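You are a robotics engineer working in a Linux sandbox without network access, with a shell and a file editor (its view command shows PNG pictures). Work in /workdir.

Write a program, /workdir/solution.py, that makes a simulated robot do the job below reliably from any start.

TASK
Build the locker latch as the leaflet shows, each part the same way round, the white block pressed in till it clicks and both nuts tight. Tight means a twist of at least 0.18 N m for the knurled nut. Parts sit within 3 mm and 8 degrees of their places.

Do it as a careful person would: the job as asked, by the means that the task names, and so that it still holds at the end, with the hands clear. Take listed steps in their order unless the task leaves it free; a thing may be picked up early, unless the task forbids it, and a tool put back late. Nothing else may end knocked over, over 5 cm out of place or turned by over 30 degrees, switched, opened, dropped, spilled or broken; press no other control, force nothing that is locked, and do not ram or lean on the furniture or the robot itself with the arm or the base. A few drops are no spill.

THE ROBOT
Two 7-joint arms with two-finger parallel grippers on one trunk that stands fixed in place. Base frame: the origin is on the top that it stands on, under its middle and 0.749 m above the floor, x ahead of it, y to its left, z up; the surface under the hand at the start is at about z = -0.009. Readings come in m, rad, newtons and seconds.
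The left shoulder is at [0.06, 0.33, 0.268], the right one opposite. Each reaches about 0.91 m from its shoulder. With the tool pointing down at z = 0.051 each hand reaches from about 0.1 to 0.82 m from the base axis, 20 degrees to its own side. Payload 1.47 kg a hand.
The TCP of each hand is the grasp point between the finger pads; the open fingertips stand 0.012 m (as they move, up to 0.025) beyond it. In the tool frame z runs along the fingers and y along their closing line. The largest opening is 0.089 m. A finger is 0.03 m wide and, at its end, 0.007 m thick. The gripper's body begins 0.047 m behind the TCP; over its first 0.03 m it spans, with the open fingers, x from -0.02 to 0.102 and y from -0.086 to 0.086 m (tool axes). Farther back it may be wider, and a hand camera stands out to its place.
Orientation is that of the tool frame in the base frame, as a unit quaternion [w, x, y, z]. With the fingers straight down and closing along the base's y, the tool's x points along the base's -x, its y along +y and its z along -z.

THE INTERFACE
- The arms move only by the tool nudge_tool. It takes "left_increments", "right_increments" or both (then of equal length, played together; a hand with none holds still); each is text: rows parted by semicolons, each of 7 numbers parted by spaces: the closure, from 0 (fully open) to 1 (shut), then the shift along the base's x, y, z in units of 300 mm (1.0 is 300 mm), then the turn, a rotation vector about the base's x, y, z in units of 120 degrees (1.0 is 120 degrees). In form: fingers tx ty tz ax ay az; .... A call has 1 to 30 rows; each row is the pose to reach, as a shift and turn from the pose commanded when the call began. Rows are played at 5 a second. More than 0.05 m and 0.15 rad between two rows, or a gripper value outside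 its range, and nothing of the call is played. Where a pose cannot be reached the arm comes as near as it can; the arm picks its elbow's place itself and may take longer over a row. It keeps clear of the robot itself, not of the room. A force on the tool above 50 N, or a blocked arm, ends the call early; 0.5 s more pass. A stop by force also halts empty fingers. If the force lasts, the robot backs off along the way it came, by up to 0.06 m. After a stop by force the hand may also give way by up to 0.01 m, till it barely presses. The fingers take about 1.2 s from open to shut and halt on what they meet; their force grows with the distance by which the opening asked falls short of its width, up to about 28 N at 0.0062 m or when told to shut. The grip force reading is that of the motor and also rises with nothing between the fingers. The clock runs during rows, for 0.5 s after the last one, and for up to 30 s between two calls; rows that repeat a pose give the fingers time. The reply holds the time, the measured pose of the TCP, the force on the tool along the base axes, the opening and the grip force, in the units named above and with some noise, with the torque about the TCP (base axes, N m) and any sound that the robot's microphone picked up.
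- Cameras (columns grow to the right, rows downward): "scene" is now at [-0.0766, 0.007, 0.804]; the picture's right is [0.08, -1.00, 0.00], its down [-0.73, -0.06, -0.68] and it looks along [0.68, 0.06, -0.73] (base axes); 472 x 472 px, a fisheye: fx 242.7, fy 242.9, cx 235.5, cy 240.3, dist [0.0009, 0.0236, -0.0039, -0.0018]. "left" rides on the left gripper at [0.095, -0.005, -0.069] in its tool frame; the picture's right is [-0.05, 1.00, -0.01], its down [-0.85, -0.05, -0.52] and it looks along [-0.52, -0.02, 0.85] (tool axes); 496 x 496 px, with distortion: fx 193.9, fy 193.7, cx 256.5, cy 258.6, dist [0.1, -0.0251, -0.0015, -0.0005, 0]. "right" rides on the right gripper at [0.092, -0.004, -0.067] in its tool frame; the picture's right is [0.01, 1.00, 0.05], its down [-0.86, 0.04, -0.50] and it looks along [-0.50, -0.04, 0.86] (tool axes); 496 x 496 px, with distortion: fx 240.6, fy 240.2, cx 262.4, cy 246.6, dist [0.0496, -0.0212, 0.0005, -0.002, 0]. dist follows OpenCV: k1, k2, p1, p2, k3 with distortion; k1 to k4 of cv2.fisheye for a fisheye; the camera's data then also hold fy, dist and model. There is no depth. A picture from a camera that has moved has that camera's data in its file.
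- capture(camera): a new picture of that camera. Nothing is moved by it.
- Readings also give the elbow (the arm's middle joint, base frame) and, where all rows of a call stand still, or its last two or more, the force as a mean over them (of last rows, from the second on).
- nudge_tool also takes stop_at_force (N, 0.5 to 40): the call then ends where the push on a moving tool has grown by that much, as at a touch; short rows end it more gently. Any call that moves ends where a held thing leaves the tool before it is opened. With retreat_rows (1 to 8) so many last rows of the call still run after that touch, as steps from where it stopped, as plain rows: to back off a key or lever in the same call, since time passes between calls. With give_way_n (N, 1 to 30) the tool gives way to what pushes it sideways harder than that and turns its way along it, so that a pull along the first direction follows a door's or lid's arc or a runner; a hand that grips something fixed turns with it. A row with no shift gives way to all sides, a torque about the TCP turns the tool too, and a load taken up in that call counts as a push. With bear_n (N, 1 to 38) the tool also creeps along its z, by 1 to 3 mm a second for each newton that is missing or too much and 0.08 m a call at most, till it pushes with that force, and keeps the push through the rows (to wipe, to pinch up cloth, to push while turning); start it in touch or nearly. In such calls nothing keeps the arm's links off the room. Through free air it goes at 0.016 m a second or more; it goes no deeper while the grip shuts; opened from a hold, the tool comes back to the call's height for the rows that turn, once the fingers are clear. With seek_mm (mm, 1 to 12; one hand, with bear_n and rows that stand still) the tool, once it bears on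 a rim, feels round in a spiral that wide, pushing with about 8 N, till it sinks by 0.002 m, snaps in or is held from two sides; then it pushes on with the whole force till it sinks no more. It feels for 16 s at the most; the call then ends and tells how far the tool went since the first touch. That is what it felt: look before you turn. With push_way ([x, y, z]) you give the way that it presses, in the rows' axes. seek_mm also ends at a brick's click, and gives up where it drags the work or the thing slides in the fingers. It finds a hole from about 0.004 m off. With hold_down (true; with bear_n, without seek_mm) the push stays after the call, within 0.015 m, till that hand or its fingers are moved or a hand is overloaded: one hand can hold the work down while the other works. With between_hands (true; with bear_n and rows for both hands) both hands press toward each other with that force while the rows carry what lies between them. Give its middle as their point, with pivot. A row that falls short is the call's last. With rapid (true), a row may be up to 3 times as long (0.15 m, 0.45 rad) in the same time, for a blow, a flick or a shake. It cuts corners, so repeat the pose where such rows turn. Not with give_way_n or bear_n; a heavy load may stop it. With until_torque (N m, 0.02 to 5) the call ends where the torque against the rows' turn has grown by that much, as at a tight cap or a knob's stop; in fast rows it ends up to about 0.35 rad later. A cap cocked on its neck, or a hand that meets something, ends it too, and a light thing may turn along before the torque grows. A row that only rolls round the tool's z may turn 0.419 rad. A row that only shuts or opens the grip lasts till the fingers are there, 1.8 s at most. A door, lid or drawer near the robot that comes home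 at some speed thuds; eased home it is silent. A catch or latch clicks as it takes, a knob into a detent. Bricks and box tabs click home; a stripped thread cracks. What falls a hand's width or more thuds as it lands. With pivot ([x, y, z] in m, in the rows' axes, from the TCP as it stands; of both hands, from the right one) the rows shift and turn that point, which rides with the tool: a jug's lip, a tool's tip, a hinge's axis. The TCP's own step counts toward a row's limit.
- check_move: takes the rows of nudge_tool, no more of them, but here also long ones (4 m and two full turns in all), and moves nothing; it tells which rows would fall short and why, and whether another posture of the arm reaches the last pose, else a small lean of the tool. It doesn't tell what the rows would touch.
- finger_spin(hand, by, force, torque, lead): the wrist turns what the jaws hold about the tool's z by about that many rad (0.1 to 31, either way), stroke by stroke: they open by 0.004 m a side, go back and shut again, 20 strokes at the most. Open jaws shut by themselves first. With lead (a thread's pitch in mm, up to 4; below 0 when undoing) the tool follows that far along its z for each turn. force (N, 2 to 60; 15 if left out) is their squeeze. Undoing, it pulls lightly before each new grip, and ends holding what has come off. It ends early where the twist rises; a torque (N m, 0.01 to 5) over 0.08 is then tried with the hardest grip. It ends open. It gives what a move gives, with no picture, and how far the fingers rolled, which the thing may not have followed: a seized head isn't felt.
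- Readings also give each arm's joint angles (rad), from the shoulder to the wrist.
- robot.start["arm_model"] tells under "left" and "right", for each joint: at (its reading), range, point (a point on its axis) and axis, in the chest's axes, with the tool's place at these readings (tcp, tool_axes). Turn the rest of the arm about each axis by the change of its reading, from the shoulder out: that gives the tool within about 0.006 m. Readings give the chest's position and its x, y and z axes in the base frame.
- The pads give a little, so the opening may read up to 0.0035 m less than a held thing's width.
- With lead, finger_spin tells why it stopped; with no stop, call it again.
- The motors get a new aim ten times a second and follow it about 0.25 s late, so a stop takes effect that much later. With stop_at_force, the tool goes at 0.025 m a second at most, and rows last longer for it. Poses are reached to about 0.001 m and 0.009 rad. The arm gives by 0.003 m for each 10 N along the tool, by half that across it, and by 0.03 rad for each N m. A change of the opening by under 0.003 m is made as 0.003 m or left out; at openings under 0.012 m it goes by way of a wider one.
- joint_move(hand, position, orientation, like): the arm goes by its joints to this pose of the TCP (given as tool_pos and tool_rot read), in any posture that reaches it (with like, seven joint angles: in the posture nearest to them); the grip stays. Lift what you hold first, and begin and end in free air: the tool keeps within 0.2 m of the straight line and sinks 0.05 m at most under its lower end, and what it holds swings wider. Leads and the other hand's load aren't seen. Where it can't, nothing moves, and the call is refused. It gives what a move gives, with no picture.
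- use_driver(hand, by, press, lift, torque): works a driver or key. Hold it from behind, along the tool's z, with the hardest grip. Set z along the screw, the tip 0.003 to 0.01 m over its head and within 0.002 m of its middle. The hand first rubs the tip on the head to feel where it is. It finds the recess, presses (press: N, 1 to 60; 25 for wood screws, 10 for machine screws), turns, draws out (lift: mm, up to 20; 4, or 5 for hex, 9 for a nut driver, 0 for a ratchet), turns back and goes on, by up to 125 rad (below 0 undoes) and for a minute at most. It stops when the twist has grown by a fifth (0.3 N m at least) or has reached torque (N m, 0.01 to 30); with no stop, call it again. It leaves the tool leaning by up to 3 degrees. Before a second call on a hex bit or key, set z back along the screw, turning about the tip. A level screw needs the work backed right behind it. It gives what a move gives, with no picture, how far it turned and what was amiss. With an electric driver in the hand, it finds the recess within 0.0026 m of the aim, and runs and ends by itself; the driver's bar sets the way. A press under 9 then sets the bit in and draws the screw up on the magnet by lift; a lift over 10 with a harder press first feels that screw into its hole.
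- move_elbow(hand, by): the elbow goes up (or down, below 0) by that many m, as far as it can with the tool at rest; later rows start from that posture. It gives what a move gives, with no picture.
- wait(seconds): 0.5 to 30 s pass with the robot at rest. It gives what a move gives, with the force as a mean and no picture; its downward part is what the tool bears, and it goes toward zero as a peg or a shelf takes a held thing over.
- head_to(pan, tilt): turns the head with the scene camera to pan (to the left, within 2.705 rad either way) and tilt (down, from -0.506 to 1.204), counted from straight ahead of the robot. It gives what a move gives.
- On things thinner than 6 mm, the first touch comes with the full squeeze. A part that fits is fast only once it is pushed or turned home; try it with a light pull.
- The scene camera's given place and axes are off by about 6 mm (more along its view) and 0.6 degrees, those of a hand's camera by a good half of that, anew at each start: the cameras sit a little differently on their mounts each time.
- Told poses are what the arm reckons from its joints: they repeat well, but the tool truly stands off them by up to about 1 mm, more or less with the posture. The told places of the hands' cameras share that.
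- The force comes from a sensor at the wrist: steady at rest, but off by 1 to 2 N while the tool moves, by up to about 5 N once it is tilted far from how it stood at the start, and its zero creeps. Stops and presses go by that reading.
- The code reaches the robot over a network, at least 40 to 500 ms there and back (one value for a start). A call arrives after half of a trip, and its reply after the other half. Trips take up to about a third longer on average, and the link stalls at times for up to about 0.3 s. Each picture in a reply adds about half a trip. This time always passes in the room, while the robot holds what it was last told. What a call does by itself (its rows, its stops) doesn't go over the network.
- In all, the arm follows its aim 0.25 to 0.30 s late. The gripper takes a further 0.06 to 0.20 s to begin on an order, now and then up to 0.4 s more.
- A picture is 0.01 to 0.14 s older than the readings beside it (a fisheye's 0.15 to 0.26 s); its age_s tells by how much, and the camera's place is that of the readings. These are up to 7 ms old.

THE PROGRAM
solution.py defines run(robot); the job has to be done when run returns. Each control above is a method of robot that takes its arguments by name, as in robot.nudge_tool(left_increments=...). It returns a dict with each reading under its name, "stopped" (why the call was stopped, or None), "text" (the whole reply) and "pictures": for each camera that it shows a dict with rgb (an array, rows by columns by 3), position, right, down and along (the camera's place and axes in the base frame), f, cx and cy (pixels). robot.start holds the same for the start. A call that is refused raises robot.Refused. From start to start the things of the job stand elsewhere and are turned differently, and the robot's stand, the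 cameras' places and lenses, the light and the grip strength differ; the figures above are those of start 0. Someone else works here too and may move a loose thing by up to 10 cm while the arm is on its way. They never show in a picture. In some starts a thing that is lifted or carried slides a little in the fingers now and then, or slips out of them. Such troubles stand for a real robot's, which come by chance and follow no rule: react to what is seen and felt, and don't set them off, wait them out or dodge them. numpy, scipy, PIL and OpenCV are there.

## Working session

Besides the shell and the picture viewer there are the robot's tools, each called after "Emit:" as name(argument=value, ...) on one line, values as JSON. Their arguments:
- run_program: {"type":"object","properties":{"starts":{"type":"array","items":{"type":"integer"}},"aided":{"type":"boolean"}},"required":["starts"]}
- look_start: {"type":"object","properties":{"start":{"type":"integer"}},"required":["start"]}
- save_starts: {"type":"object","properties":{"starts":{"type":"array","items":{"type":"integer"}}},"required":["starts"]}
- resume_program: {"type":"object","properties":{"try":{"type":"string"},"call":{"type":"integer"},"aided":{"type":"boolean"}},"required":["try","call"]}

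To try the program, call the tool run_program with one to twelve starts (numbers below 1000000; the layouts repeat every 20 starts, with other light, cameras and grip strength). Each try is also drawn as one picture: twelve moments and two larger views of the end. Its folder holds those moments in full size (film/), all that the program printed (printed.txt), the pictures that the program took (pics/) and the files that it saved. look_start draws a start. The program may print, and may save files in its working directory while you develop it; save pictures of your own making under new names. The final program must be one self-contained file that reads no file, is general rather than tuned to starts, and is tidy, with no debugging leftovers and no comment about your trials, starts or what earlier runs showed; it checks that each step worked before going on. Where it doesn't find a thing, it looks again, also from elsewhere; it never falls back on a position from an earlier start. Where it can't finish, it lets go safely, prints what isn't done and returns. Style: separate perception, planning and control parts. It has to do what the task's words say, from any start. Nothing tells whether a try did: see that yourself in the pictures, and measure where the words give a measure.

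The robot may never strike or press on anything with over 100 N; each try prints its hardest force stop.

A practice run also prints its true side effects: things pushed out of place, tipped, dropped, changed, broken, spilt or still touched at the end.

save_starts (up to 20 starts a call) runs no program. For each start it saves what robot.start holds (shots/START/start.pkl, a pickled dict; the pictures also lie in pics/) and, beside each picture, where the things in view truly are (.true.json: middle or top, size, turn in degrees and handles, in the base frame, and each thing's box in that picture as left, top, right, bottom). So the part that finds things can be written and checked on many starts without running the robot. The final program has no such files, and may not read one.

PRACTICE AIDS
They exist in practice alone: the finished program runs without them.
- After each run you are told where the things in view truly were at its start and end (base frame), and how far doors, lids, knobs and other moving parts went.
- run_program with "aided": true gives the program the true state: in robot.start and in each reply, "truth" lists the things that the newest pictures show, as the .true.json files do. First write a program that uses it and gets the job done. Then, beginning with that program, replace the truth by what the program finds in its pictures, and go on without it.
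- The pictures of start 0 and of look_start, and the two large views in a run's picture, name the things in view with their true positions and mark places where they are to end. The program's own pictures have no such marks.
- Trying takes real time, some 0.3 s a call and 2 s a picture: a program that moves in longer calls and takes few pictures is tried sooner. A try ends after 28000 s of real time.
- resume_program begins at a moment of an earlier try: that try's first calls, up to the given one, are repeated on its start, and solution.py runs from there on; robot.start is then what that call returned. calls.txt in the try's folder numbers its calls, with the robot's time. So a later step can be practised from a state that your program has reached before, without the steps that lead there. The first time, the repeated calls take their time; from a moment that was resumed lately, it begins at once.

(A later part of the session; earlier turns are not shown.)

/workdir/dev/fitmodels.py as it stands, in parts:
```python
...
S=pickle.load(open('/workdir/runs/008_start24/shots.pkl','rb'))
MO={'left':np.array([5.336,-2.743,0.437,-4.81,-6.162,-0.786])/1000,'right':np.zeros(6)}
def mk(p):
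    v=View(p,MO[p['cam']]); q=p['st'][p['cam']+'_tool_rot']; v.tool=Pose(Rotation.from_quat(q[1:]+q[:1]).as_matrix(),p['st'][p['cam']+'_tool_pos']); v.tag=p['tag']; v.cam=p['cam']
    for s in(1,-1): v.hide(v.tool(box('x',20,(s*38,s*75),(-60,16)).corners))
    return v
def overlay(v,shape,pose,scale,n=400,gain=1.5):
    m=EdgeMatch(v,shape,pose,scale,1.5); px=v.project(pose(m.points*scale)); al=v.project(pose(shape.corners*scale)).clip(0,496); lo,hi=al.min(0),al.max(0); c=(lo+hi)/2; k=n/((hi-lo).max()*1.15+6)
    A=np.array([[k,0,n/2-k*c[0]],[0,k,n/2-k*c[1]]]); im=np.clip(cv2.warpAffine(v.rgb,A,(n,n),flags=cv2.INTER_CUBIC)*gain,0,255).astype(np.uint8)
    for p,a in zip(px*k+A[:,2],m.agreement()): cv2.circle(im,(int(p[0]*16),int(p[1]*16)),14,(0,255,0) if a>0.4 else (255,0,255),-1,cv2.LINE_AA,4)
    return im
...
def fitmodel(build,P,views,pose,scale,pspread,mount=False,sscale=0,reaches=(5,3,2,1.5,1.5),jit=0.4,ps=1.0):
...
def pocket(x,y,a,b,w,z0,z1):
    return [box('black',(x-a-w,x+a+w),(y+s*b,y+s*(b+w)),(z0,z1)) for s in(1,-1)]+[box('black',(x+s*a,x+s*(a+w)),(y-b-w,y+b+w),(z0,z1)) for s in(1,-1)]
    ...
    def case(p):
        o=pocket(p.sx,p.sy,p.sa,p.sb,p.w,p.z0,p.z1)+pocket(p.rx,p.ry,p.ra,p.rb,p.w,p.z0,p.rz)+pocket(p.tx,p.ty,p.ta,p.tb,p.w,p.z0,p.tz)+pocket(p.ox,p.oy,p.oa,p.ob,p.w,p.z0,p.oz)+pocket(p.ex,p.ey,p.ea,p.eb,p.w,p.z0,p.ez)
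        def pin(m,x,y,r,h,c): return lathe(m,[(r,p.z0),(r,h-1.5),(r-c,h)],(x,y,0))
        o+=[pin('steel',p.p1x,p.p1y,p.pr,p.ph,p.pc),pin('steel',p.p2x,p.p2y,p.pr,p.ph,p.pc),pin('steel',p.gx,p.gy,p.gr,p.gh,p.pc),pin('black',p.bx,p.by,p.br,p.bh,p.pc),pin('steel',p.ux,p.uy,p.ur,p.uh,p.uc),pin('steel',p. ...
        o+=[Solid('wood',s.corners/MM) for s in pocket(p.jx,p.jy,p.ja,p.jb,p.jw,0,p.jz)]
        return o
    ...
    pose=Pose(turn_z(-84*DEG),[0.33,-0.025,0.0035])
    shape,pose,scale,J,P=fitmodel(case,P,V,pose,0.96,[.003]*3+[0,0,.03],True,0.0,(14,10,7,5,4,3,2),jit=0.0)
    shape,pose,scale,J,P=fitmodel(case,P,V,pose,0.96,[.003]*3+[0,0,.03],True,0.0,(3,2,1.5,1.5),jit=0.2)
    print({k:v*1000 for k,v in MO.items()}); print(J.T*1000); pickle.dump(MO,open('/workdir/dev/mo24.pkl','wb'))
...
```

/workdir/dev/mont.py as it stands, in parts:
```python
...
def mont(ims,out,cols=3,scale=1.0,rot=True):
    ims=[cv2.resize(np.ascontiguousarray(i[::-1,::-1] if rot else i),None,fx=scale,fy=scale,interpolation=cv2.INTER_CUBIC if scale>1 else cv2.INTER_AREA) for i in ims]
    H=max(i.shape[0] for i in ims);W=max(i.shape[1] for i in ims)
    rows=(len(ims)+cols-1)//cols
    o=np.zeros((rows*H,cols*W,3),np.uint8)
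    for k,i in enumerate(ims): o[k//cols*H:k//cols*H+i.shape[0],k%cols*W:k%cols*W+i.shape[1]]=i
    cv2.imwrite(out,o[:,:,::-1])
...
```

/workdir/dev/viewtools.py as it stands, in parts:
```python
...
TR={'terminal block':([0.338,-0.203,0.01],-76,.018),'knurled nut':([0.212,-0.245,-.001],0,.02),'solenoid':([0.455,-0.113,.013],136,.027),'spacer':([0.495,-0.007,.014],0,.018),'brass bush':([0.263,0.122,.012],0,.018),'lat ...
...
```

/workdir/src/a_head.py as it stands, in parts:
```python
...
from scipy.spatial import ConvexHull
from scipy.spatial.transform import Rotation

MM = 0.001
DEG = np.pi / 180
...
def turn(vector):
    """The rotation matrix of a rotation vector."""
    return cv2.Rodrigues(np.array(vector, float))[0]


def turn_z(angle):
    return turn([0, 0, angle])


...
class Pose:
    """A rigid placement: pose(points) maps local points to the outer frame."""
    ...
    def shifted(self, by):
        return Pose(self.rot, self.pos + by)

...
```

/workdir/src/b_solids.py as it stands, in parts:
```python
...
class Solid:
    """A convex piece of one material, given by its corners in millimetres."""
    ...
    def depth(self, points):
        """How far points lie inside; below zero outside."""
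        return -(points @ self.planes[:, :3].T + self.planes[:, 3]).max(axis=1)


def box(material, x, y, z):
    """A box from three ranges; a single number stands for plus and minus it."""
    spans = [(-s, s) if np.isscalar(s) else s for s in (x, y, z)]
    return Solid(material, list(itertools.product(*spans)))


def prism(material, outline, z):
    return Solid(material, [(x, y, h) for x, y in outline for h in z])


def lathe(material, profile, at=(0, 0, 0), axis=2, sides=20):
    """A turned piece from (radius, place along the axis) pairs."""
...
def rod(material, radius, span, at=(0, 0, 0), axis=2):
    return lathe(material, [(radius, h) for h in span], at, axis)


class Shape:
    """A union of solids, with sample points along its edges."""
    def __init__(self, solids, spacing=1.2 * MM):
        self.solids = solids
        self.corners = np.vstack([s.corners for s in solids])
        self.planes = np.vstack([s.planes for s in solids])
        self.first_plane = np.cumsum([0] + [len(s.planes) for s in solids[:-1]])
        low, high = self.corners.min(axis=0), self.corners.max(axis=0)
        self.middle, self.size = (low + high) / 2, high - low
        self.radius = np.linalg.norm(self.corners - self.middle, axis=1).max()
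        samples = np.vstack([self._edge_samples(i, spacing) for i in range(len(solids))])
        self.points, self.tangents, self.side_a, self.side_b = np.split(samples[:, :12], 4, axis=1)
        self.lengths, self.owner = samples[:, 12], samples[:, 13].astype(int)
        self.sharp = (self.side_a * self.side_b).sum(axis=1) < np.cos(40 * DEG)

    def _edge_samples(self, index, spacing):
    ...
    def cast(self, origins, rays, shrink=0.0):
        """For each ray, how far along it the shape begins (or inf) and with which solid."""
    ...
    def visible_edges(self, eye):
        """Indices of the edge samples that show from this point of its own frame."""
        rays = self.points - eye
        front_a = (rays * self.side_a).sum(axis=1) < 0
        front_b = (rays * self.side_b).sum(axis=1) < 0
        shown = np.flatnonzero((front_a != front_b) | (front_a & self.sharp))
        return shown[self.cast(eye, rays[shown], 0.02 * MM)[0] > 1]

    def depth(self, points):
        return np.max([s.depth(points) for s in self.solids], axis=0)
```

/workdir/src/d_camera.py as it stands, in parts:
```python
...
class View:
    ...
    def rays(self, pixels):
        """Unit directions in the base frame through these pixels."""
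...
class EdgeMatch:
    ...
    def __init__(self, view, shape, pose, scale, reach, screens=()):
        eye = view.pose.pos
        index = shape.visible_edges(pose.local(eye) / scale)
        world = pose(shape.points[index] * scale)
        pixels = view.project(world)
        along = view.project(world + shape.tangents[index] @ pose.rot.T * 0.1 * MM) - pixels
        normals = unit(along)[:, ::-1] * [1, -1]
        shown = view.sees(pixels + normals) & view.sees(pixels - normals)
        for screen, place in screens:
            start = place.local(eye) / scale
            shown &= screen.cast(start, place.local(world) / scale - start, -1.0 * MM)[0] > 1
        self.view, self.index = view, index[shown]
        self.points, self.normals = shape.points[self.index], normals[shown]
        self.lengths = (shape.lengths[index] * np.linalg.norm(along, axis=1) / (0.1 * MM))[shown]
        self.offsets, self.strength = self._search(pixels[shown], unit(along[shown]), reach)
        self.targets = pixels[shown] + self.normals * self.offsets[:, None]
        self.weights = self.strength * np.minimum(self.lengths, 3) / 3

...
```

View /workdir/v/m.png

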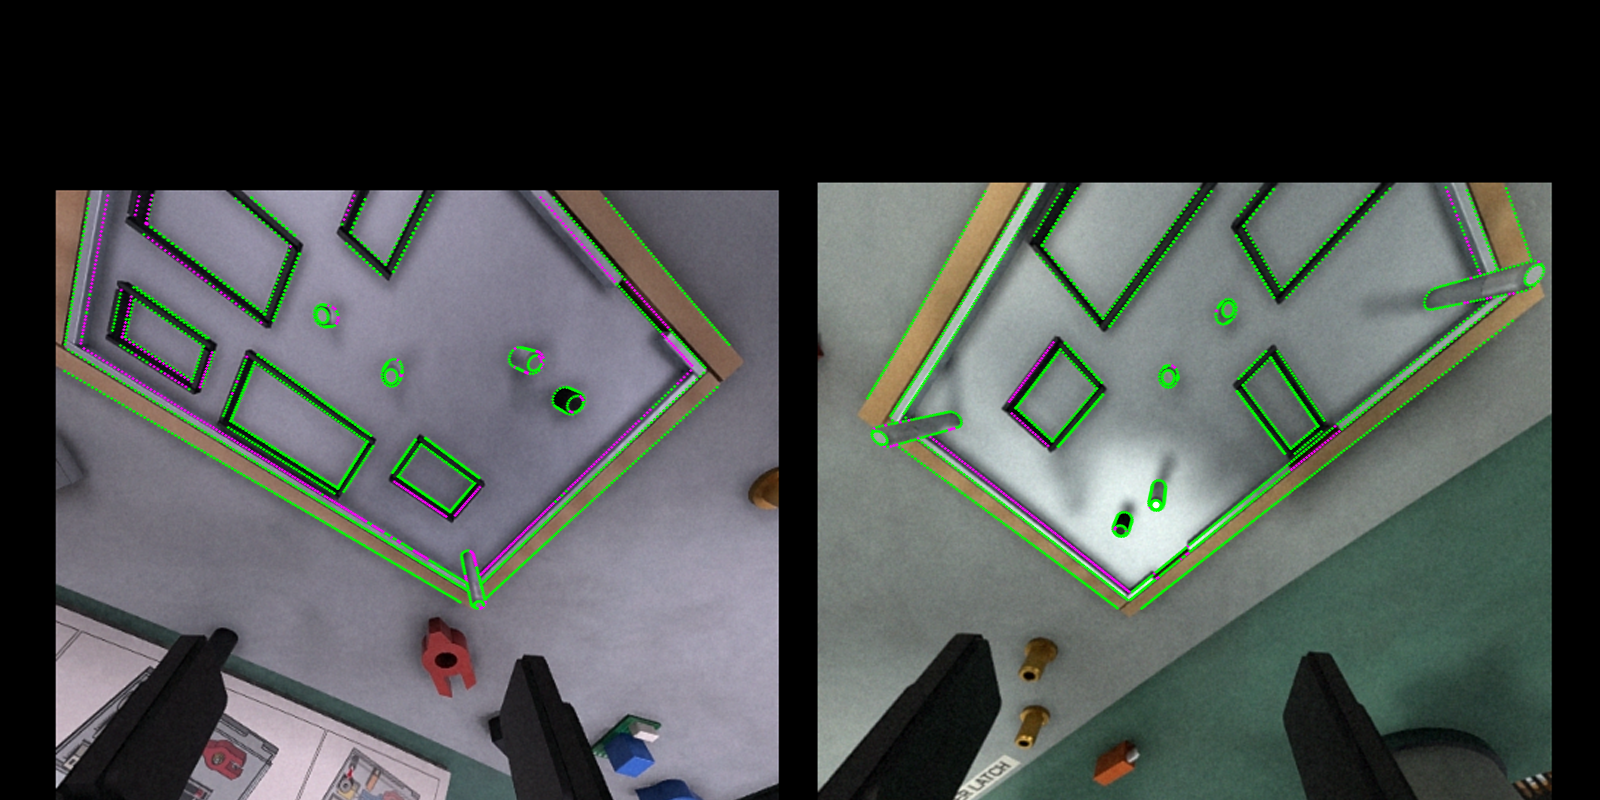

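```bash
cd /workdir; python3 - <<'E'
import re
s=open('src/b_solids.py').read()
s=s.replace("""        self.sharp = (self.side_a * self.side_b).sum(axis=1) < np.cos(40 * DEG)
""","""        self.sharp = (self.side_a * self.side_b).sum(axis=1) < np.cos(25 * DEG)
        materials = np.array([s.material for s in solids])
        touching = np.array([s.depth(self.points) > -0.15 * MM for s in solids])
        self.border = (touching & (materials[:, None] != materials[self.owner])).any(axis=0)
""")
s=s.replace('''        """Indices of the edge samples that show from this point of its own frame."""''','''        """The edge samples that show from this point, and which of them are mere creases."""''')
s=s.replace("""        return shown[self.cast(eye, rays[shown], 0.02 * MM)[0] > 1]
""","""        shown = shown[self.cast(eye, rays[shown], 0.02 * MM)[0] > 1]
        return shown, (front_a & front_b & ~self.border)[shown]
""")
open('src/b_solids.py','w').write(s)
s=open('src/d_camera.py').read()
s=s.replace("index = shape.visible_edges(","index, crease = shape.visible_edges(")
s=s.replace("""        for screen, place in screens:""","""        beside = cdist(pixels[crease], pixels[~crease]) < reach + 3
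        beside &= np.abs(normals[crease] @ normals[~crease].T) > 0.85
        shown[crease] &= ~beside.any(axis=1)
        for screen, place in screens:""")
open('src/d_camera.py','w').write(s)
s=open('src/a_head.py').read()
s=s.replace("from scipy.spatial.transform","from scipy.spatial.distance import cdist\nfrom scipy.spatial.transform")
open('src/a_head.py','w').write(s)
s=open('dev/fitmodels.py').read()
s=s.replace("o+=[Solid('wood',s.corners/MM) for s in pocket(p.jx,p.jy,p.ja,p.jb,p.jw,0,p.jz)]","o+=[Solid('wood',s.corners/MM) for s in pocket(p.jx,p.jy,p.ja,p.jb,p.jw,0,p.jz)]+[Solid('steel',s.corners/MM) for s in pocket(0,0,p.ca,p.cb,p.cw,p.z0,p.cz)]")
s=s.replace("jz=8)","jz=8,ca=87.5,cb=57.5,cw=2.5,cz=9)").replace("'right':np.zeros(6)","'right':np.array([-2.04,-1.51,4.4,0.85,-4.16,-5.58])/1000")
s=s.replace("[.003]*3+[0,0,.03],True,0.0,(14,10,7,5,4,3,2),jit=0.0","[.003]*2+[0,0,0,.03],True,0.0,(4,3,2),jit=0.2").replace("[.003]*3+[0,0,.03],True,0.0,(3,2,1.5,1.5)","[.003]*2+[0,0,0,.03],True,0.0,(2,1.5,1.5)").replace("0.0035]","0.0033]").replace("ph=23","ph=26.5").replace("bh=13","bh=17")
open('dev/fitmodels.py','w').write(s)
E
python3 dev/fitmodels.py | tail -6
cat > dev/fitparts.py <<'E'
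from fitmodels import *
for k,v in pickle.load(open('/workdir/dev/mo24.pkl','rb')).items(): MO[k][:]=v
e=0.05
M={}
M['latch claw']=(lambda p:[rod('red',p.r,(0,p.h)),rod('bore',p.b,(-e,p.h+e)),prism('red',[(p.a1,p.y0),(p.a2,p.y1),(-3,p.y1),(-9,p.y0)],(0,p.h)),prism('red',[(p.a3,-p.y0),(p.a4,-p.y1),(-3,-p.y1),(-9,-p.y0)],(0,p.h)),prism('red',[(10,p.n0),(p.n,p.n1),(p.n,-p.n1),(10,-p.n0)],(0,p.h))],dict(r=13.5,h=12,b=6.35,a1=-32.4,a2=-27.8,a3=-28.4,a4=-23.6,y0=5,y1=11.7,n0=7.4,n=22,n1=2.8))
M['latch pawl']=(lambda p:[rod('blue',p.r,(0,p.h)),rod('bore',p.b,(-e,p.h+e)),box('blue',(6,p.a),(p.y0,p.y1),(0,p.h)),box('blue',(6,p.a),(-p.y0,-p.y1),(0,p.h)),prism('blue',[(p.n0,-5),(p.n1,p.m1),(p.n2,p.m2),(p.n3,-10)],(0,p.h))],dict(r=11.5,h=12,b=6.35,a=31.7,y0=4.2,y1=8.8,n0=-9.7,n1=-13.6,m1=-20.1,n2=-6.8,m2=-21.5,n3=-0.9))
M['solenoid']=(lambda p:[box('steel',p.a,p.b,(0,p.h0)),box('steel',(p.a1,p.a),p.b,(0,p.h)),box('steel',(-p.a1,-p.a),p.b,(0,p.h)),Solid('yellow',[(sx*(p.ca-i),sy*(p.cb-i),z) for sx in(1,-1) for sy in(1,-1) for i,z in((0,p.h0),(0,p.ch-1.5),(1.5,p.ch))]),rod('steel',p.r,(p.l,-p.a),(0,0,p.z),0)],dict(a=18,b=9.8,h0=6.8,a1=15.2,h=19.4,ca=14.6,cb=9.7,ch=20,r=2.9,l=-27,z=12.5))
M['door sensor']=(lambda p:[box('black',p.a,p.b,(0,p.h)),box('red',(p.x0,p.x1),(p.y,-7),(p.z0,p.z1)),prism('white',[(p.t0,p.ty),(p.t1,p.ty),(p.t2,p.tt)],(10,p.h+e))],dict(a=14,b=8,h=16,x0=-9.2,x1=-2.3,y=-11,z0=8,z1=13.5,t0=-7.9,t1=-2.9,t2=-5.4,ty=1,tt=-7.3))
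M['relay circuit']=(lambda p:[box('green',p.a,p.b,(0,p.h)),box('blue',(p.x0,p.x1),p.y,(p.h,p.z)),box('white',(p.x2,p.x3),p.y2,(p.h,p.z2))],dict(a=23,b=12,h=2.2,x0=-12,x1=8,y=8,z=19,x2=14.5,x3=21.3,y2=7,z2=8.5))
M['terminal block']=(lambda p:[Solid('white',[(sx*(p.a-i),sy*(p.b-i),z) for sx in(1,-1) for sy in(1,-1) for i,z in((p.c,0),(0,2),(0,p.h))])]+[box('black',(k*p.s-p.w,k*p.s+p.w),p.v,(15,p.h+e)) for k in(-1.5,-.5,.5,1.5)],dict(a=11,b=6.5,h=19,c=1.2,s=4.6,w=1.6,v=3))
M['brass bush']=(lambda p:[rod('brass',p.r,(0,p.h0)),lathe('brass',[(p.r1,p.h0),(p.r1,p.h-1.6),(p.r2,p.h)]),rod('bore',p.b,(-e,p.h+e))],dict(r=9,h0=2.6,r1=5.85,h=19,r2=4.8,b=3.4))
M['spacer']=(lambda p:[rod('black',p.r,(0,p.h)),rod('bore',p.b,(-e,p.h+e))],dict(r=7,h=23,b=4))
M['knurled nut']=(lambda p:[rod('steel',p.r,(0,p.h)),rod('bore',p.b,(-e,p.h+e))],dict(r=12.8,h=15,b=3.2))
M['door ejector']=(lambda p:[box('orange',p.a,p.b,(0,p.h)),lathe('steel',[(p.r,-p.b),(p.r,p.l+2),(p.r-1.6,p.l)],(0,0,p.z),1)],dict(a=6,b=16,h=16,r=3.4,l=-26,z=10))
M['latch cover']=(lambda p:[box('glass',p.a,p.b,(0,p.h)),box('black',p.c,p.d,(p.h,p.z))]+[x for s in(1,-1) for x in(rod('black',p.r,(p.h-1,p.h+e),(s*p.x,-s*p.y,0)),rod('bore',p.r1,(p.h-1,p.h+2*e),(s*p.x,-s*p.y,0)))],dict(a=90,b=60,h=3,c=22,d=7,z=22,r=8,r1=5,x=76,y=46))
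TR['latch cover']=([0.443,-0.243,0.0215],86,0)
ims=[]
for n,(b,P) in M.items():
    print(n); V=[mk(p) for p in S if p['tag']==n]; c,y,_=TR[n]
    R=turn_z(y*DEG)@(turn([np.pi/2,0,0]) if 'term' in n else np.eye(3)); sh=Shape(b(type('o',(),P)))
    pose=Pose(R,np.array(c)-R@sh.middle*.96)
    if 'term' not in n: pose.pos[2]={'knurled nut':-.0082,'door ejector':-.0082,'latch cover':.011}.get(n,.0033)
    shape,pose,scale,J,P=fitmodel(b,P,V,pose,.96,[.002,.002,.0001 if 'term' not in n else .001,0,0,.03],reaches=(4,3,2,1.5,1.5),jit=0.15,ps=.6)
    ims.append(overlay(V[1],shape,pose.shifted(J[1]),scale,300))
mont(ims,'/workdir/v/m.png',4,1,False)
E
cd dev; python3 fitparts.py
```

```text
pose [329.61 -25.11   3.3 ] [0. 0. 0.] -83.88 scale 0.9600 med 0.13 jit [0.44 0.25 0.07]
   {'sx': -40.0, 'sy': 24.05, 'sa': 14.64, 'sb': 8.62, 'w': 2.42, 'z0': 3.61, 'z1': 8.33, 'rx': 16.03, 'ry': 40.03, 'ra': 23.64, 'rb': 12.55, 'rz': 7.04, 'tx': 66.09, 'ty': 40.06, 'ta': 11.63, 'tb': 7.12, 'tz': 8.4, 'ox': 60.08, 'oy': 2.04, 'oa': 18.68, 'ob': 10.63, 'oz': 8.14, 'ex': 22.04, 'ey': -38.0, 'ea': 6.64, 'eb': 16.64, 'ez': 8.11, 'p1x': -2.0, 'p1y': 0.06, 'p2x': -36.05, 'p2y': -27.98, 'pr': 2.98, 'ph': 25.94, 'pc': 0.94, 'gx': 24.05, 'gy': 0.05, 'gr': 2.73, 'gh': 16.93, 'bx': -59.06, 'by': -27.99, 'br': 3.51, 'bh': 16.63, 'ux': -76.12, 'uy': 46.15, 'vx': 76.16, 'vy': -46.05, 'ur': 2.81, 'uh': 40.71, 'uc': 0.85, 'jx': 0.04, 'jy': 0.01, 'ja': 91.17, 'jb': 61.14, 'jw': 7.44, 'jz': 7.77, 'ca': 87.25, 'cb': 57.24, 'cw': 2.62, 'cz': 9.43}
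{'left': array([ 5.27, -2.41,  0.52, -3.1 , -6.63, -0.83]), 'right': array([-2.01, -1.86,  5.05,  0.83, -4.46, -5.62])}
[[ 0.27  0.66  0.59  0.3   0.09  0.28  0.21  0.24  0.26  0.16  0.21  0.03  0.16  0.25 -0.51 -0.79 -0.58 -0.63 -0.8  -0.4 ]
 [-0.11  0.24  0.36  0.35  0.23 -0.19  0.09  0.05 -0.01  0.14  0.17  0.15  0.25  0.24 -0.44 -0.37 -0.38 -0.27 -0.26 -0.24]
 [ 0.16 -0.1   0.02 -0.08  0.07 -0.1  -0.01  0.07 -0.    0.15  0.08 -0.01  0.06 -0.05  0.03 -0.    0.04 -0.06 -0.07  0.07]]
latch claw
pose [417.88  88.37   3.59] [0. 0. 0.] -119.79 scale 0.9600 med 0.17 jit [0.13 0.21 0.07]
   {'r': 13.45, 'h': 11.78, 'b': 6.36, 'a1': -32.69, 'a2': -27.88, 'a3': -28.75, 'a4': -23.89, 'y0': 5.07, 'y1': 11.86, 'n0': 7.75, 'n': 21.86, 'n1': 2.87}
latch pawl
pose [409.27 309.44   3.54] [0. 0. 0.] 89.71 scale 0.9600 med 0.14 jit [0.09 0.08 0.03]
   {'r': 11.44, 'h': 11.97, 'b': 6.36, 'a': 31.87, 'y0': 4.12, 'y1': 8.91, 'n0': -9.34, 'n1': -13.79, 'm1': -20.28, 'n2': -7.0, 'm2': -21.19, 'n3': -1.77}
solenoid
pose [ 452.03 -109.47    4.19] [0. 0. 0.] 136.24 scale 0.9600 med 0.31 jit [0.19 0.15 0.05]
   {'a': 17.77, 'b': 9.54, 'h0': 6.56, 'a1': 15.1, 'h': 19.02, 'ca': 15.33, 'cb': 9.59, 'ch': 18.57, 'r': 3.17, 'l': -27.01, 'z': 10.2}
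door sensor
pose [442.8  171.58   4.96] [ 0.  0. -0.] -102.66 scale 0.9600 med 0.13 jit [0.14 0.19 0.06]
   {'a': 13.96, 'b': 7.99, 'h': 14.29, 'x0': -8.82, 'x1': -2.11, 'y': -10.87, 'z0': 6.64, 'z1': 11.82, 't0': -8.07, 't1': -2.8, 't2': -5.4, 'ty': 1.04, 'tt': -7.7}
relay circuit
pose [398.85 233.02   3.45] [ 0.  0. -0.] -157.93 scale 0.9600 med 0.16 jit [0.16 0.14 0.08]
   {'a': 22.86, 'b': 11.85, 'h': 2.6, 'x0': -11.81, 'x1': 7.93, 'y': 7.85, 'z': 18.5, 'x2': 14.08, 'x3': 20.95, 'y2': 6.93, 'z2': 9.23}
terminal block
pose [ 347.23 -201.16    9.6 ] [  388.84 -1521.91    -0.  ] -75.67 scale 0.9600 med 0.18 jit [0.19 0.16 0.05]
   {'a': 11.02, 'b': 6.55, 'h': 19.03, 'c': 1.24, 's': 4.6, 'w': 1.64, 'v': 2.58}
brass bush
pose [263.19 121.51   3.43] [0. 0. 0.] -0.23 scale 0.9600 med 0.15 jit [0.13 0.15 0.04]
   {'r': 8.92, 'h0': 3.0, 'r1': 5.96, 'h': 19.09, 'r2': 4.99, 'b': 3.26}
spacer
pose [494.83  -6.36   3.43] [ 0.  0. -0.] -0.42 scale 0.9600 med 0.14 jit [0.2  0.1  0.04]
   {'r': 6.93, 'h': 23.01, 'b': 4.22}
knurled nut
pose [ 212.36 -244.71   -8.06] [ 0.  0. -0.] -0.82 scale 0.9600 med 0.17 jit [0.11 0.13 0.06]
   {'r': 12.75, 'h': 14.99, 'b': 3.21}
door ejector
pose [151.33 165.58  -7.46] [ 0.  0. -0.] 4.92 scale 0.9600 med 0.15 jit [0.15 0.06 0.08]
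   {'a': 6.08, 'b': 16.1, 'h': 14.67, 'r': 3.42, 'l': -26.15, 'z': 9.61}
latch cover
pose [ 441.5  -242.62   11.37] [0. 0. 0.] 85.82 scale 0.9600 med 0.12 jit [0.06 0.08 0.07]
   {'a': 89.43, 'b': 59.62, 'h': 4.3, 'c': 21.98, 'd': 6.93, 'z': 19.03, 'r': 7.99, 'r1': 4.86, 'x': 75.69, 'y': 45.79}
```

View /workdir/v/m.png

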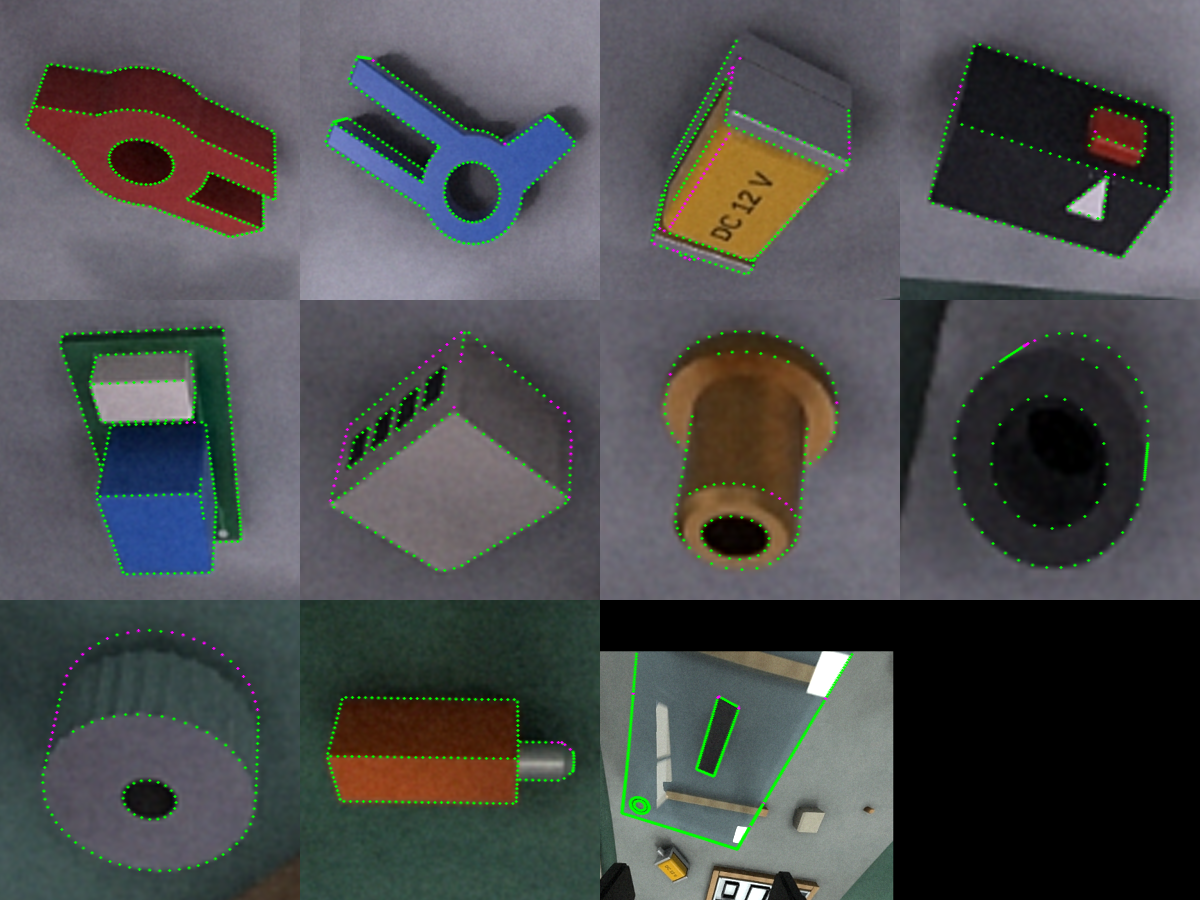

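```bash
cd /workdir; ls; ls src dev runs; cat src/a_head.py; cat src/b_solids.py
```

```text
dev
pics
runs
shots
solution.py
src
start0
v
dev:
ba.py
base0.py
base1.py
ex1.py
ex2.py
ex3.py
ex4.py
fitmodels.py
fitparts.py
kin0.py
mo24.pkl
model_shots.pkl
mont.py
viewtools.py

runs:
002_start2
003_start0
004_start4
006_start24
007_start24
008_start24
009_start24

src:
a_head.py
b_solids.py
d_camera.py
"""Builds the locker latch from its kit.

The file has four parts: the shapes of the kit, perception (cameras, fitting
shapes to pictures, finding things), planning (arm kinematics, free space,
grips) and control (arm moves, handling skills, the job itself).
"""
import itertools
from dataclasses import dataclass, field

import cv2
import numpy as np
from scipy import ndimage
from scipy.optimize import least_squares
from scipy.spatial import ConvexHull
from scipy.spatial.distance import cdist
from scipy.spatial.transform import Rotation

MM = 0.001
DEG = np.pi / 180
UP = np.array([0.0, 0.0, 1.0])
HANDS = ("left", "right")


# =============================================================================
# Geometry
# =============================================================================

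def norm(v):
    return float(np.linalg.norm(v))


def unit(v):
    v = np.asarray(v, float)
    return v / np.maximum(np.linalg.norm(v, axis=-1, keepdims=True), 1e-12)


def wrap(angle):
    return (angle + np.pi) % (2 * np.pi) - np.pi


def turn(vector):
    """The rotation matrix of a rotation vector."""
    return cv2.Rodrigues(np.array(vector, float))[0]


def turn_z(angle):
    return turn([0, 0, angle])


def turn_vector(rot):
    return Rotation.from_matrix(rot).as_rotvec()


def turn_onto(a, b):
    """The least rotation that takes direction a to direction b."""
    axis, cos = np.cross(a, b), np.dot(a, b)
    if norm(axis) < 1e-9:
        side = unit(np.cross(a, np.eye(3)[np.argmin(np.abs(a))]))
        return np.eye(3) if cos > 0 else turn(side * np.pi)
    return turn(unit(axis) * np.arctan2(norm(axis), cos))


def angle_between(a, b):
    return float(np.arccos(np.clip(np.dot(unit(a), unit(b)), -1, 1)))


def flat(angle):
    """The level unit vector at this bearing."""
    return np.array([np.cos(angle), np.sin(angle), 0.0])


def bearing(v):
    return float(np.arctan2(v[1], v[0]))


class Pose:
    """A rigid placement: pose(points) maps local points to the outer frame."""

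    def __init__(self, rot=None, pos=None):
        self.rot = np.eye(3) if rot is None else np.array(rot, float)
        self.pos = np.zeros(3) if pos is None else np.array(pos, float)

    def __call__(self, points):
        return np.asarray(points, float) @ self.rot.T + self.pos

    def __matmul__(self, other):
        return Pose(self.rot @ other.rot, self(other.pos))

    def inv(self):
        return Pose(self.rot.T, -self.rot.T @ self.pos)

    def local(self, points):
        return (np.asarray(points, float) - self.pos) @ self.rot

    def shifted(self, by):
        return Pose(self.rot, self.pos + by)

    def raised(self, by):
        return self.shifted(UP * by)

    def stepped(self, step):
        """Shifted by step[:3] and turned about its own origin by step[3:6]."""
        return Pose(turn(step[3:6]) @ self.rot, self.pos + step[:3])

    def step_to(self, other):
        return np.r_[other.pos - self.pos, turn_vector(other.rot @ self.rot.T)]

    @property
    def yaw(self):
        return bearing(self.rot[:, 0])


# =============================================================================
# Shapes
# =============================================================================

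class Solid:
    """A convex piece of one material, given by its corners in millimetres."""

    def __init__(self, material, corners):
        self.material = material
        self.corners = np.array(corners, float) * MM
        self.hull = ConvexHull(self.corners)
        equations = self.hull.equations
        first = (equations[:, :3] @ equations[:, :3].T > 1 - 1e-9).argmax(axis=1)
        self.planes = equations[np.unique(first)]
        self.face_of = first

    def edges(self):
        """Yields each edge as its two ends and the normals on its two sides."""
        hull = self.hull
        for i, neighbours in enumerate(hull.neighbors):
            for k, j in enumerate(neighbours):
                if j > i and self.face_of[i] != self.face_of[j]:
                    a, b = self.corners[np.delete(hull.simplices[i], k)]
                    yield a, b, hull.equations[i, :3], hull.equations[j, :3]

    def depth(self, points):
        """How far points lie inside; below zero outside."""
        return -(points @ self.planes[:, :3].T + self.planes[:, 3]).max(axis=1)


def box(material, x, y, z):
    """A box from three ranges; a single number stands for plus and minus it."""
    spans = [(-s, s) if np.isscalar(s) else s for s in (x, y, z)]
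    return Solid(material, list(itertools.product(*spans)))


def prism(material, outline, z):
    return Solid(material, [(x, y, h) for x, y in outline for h in z])


def lathe(material, profile, at=(0, 0, 0), axis=2, sides=20):
    """A turned piece from (radius, place along the axis) pairs."""
    angles = np.arange(sides) * 2 * np.pi / sides
    swell = 3 / (1 + 2 * np.cos(np.pi / sides))
    corners = [(r * swell * np.cos(a), r * swell * np.sin(a), h)
               for r, h in profile for a in angles]
    return Solid(material, np.roll(corners, axis - 2, axis=1) + at)


def rod(material, radius, span, at=(0, 0, 0), axis=2):
    return lathe(material, [(radius, h) for h in span], at, axis)


class Shape:
    """A union of solids, with sample points along its edges."""

    def __init__(self, solids, spacing=1.2 * MM):
        self.solids = solids
        self.corners = np.vstack([s.corners for s in solids])
        self.planes = np.vstack([s.planes for s in solids])
        self.first_plane = np.cumsum([0] + [len(s.planes) for s in solids[:-1]])
        low, high = self.corners.min(axis=0), self.corners.max(axis=0)
        self.middle, self.size = (low + high) / 2, high - low
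        self.radius = np.linalg.norm(self.corners - self.middle, axis=1).max()
        samples = np.vstack([self._edge_samples(i, spacing) for i in range(len(solids))])
        self.points, self.tangents, self.side_a, self.side_b = np.split(samples[:, :12], 4, axis=1)
        self.lengths, self.owner = samples[:, 12], samples[:, 13].astype(int)
        self.sharp = (self.side_a * self.side_b).sum(axis=1) < np.cos(25 * DEG)
        materials = np.array([s.material for s in solids])
        touching = np.array([s.depth(self.points) > -0.15 * MM for s in solids])
        self.border = (touching & (materials[:, None] != materials[self.owner])).any(axis=0)

    def _edge_samples(self, index, spacing):
        solid, rows = self.solids[index], []
        for a, b, side_a, side_b in solid.edges():
            count = max(1, round(norm(b - a) / spacing))
            for f in (np.arange(count) + 0.5) / count:
                rows.append(np.r_[a + f * (b - a), unit(b - a), side_a, side_b,
                                  norm(b - a) / count, index])
        rows = np.array(rows)
        for other in self.solids:
            if other is not solid:
                slack = -0.01 * MM if other.material == solid.material else 0.01 * MM
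                rows = rows[other.depth(rows[:, :3]) < slack]
        return rows

    def cast(self, origins, rays, shrink=0.0):
        """For each ray, how far along it the shape begins (or inf) and with which solid."""
        normals = self.planes[:, :3].T.astype(np.float32)
        rate = rays.astype(np.float32) @ normals
        rate[rate == 0] = 1e-12
        reach = -(origins @ normals + self.planes[:, 3] + shrink).astype(np.float32) / rate
        entering = rate < 0
        enter = np.maximum.reduceat(np.where(entering, reach, -np.inf), self.first_plane, axis=1)
        leave = np.minimum.reduceat(np.where(entering, np.inf, reach), self.first_plane, axis=1)
        enter[(enter > leave) | (leave < 0)] = np.inf
        return enter.min(axis=1), enter.argmin(axis=1)

    def visible_edges(self, eye):
        """The edge samples that show from this point, and which of them are mere creases."""
        rays = self.points - eye
        front_a = (rays * self.side_a).sum(axis=1) < 0
        front_b = (rays * self.side_b).sum(axis=1) < 0
        shown = np.flatnonzero((front_a != front_b) | (front_a & self.sharp))
        shown = shown[self.cast(eye, rays[shown], 0.02 * MM)[0] > 1]
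        return shown, (front_a & front_b & ~self.border)[shown]

    def depth(self, points):
        return np.max([s.depth(points) for s in self.solids], axis=0)
```

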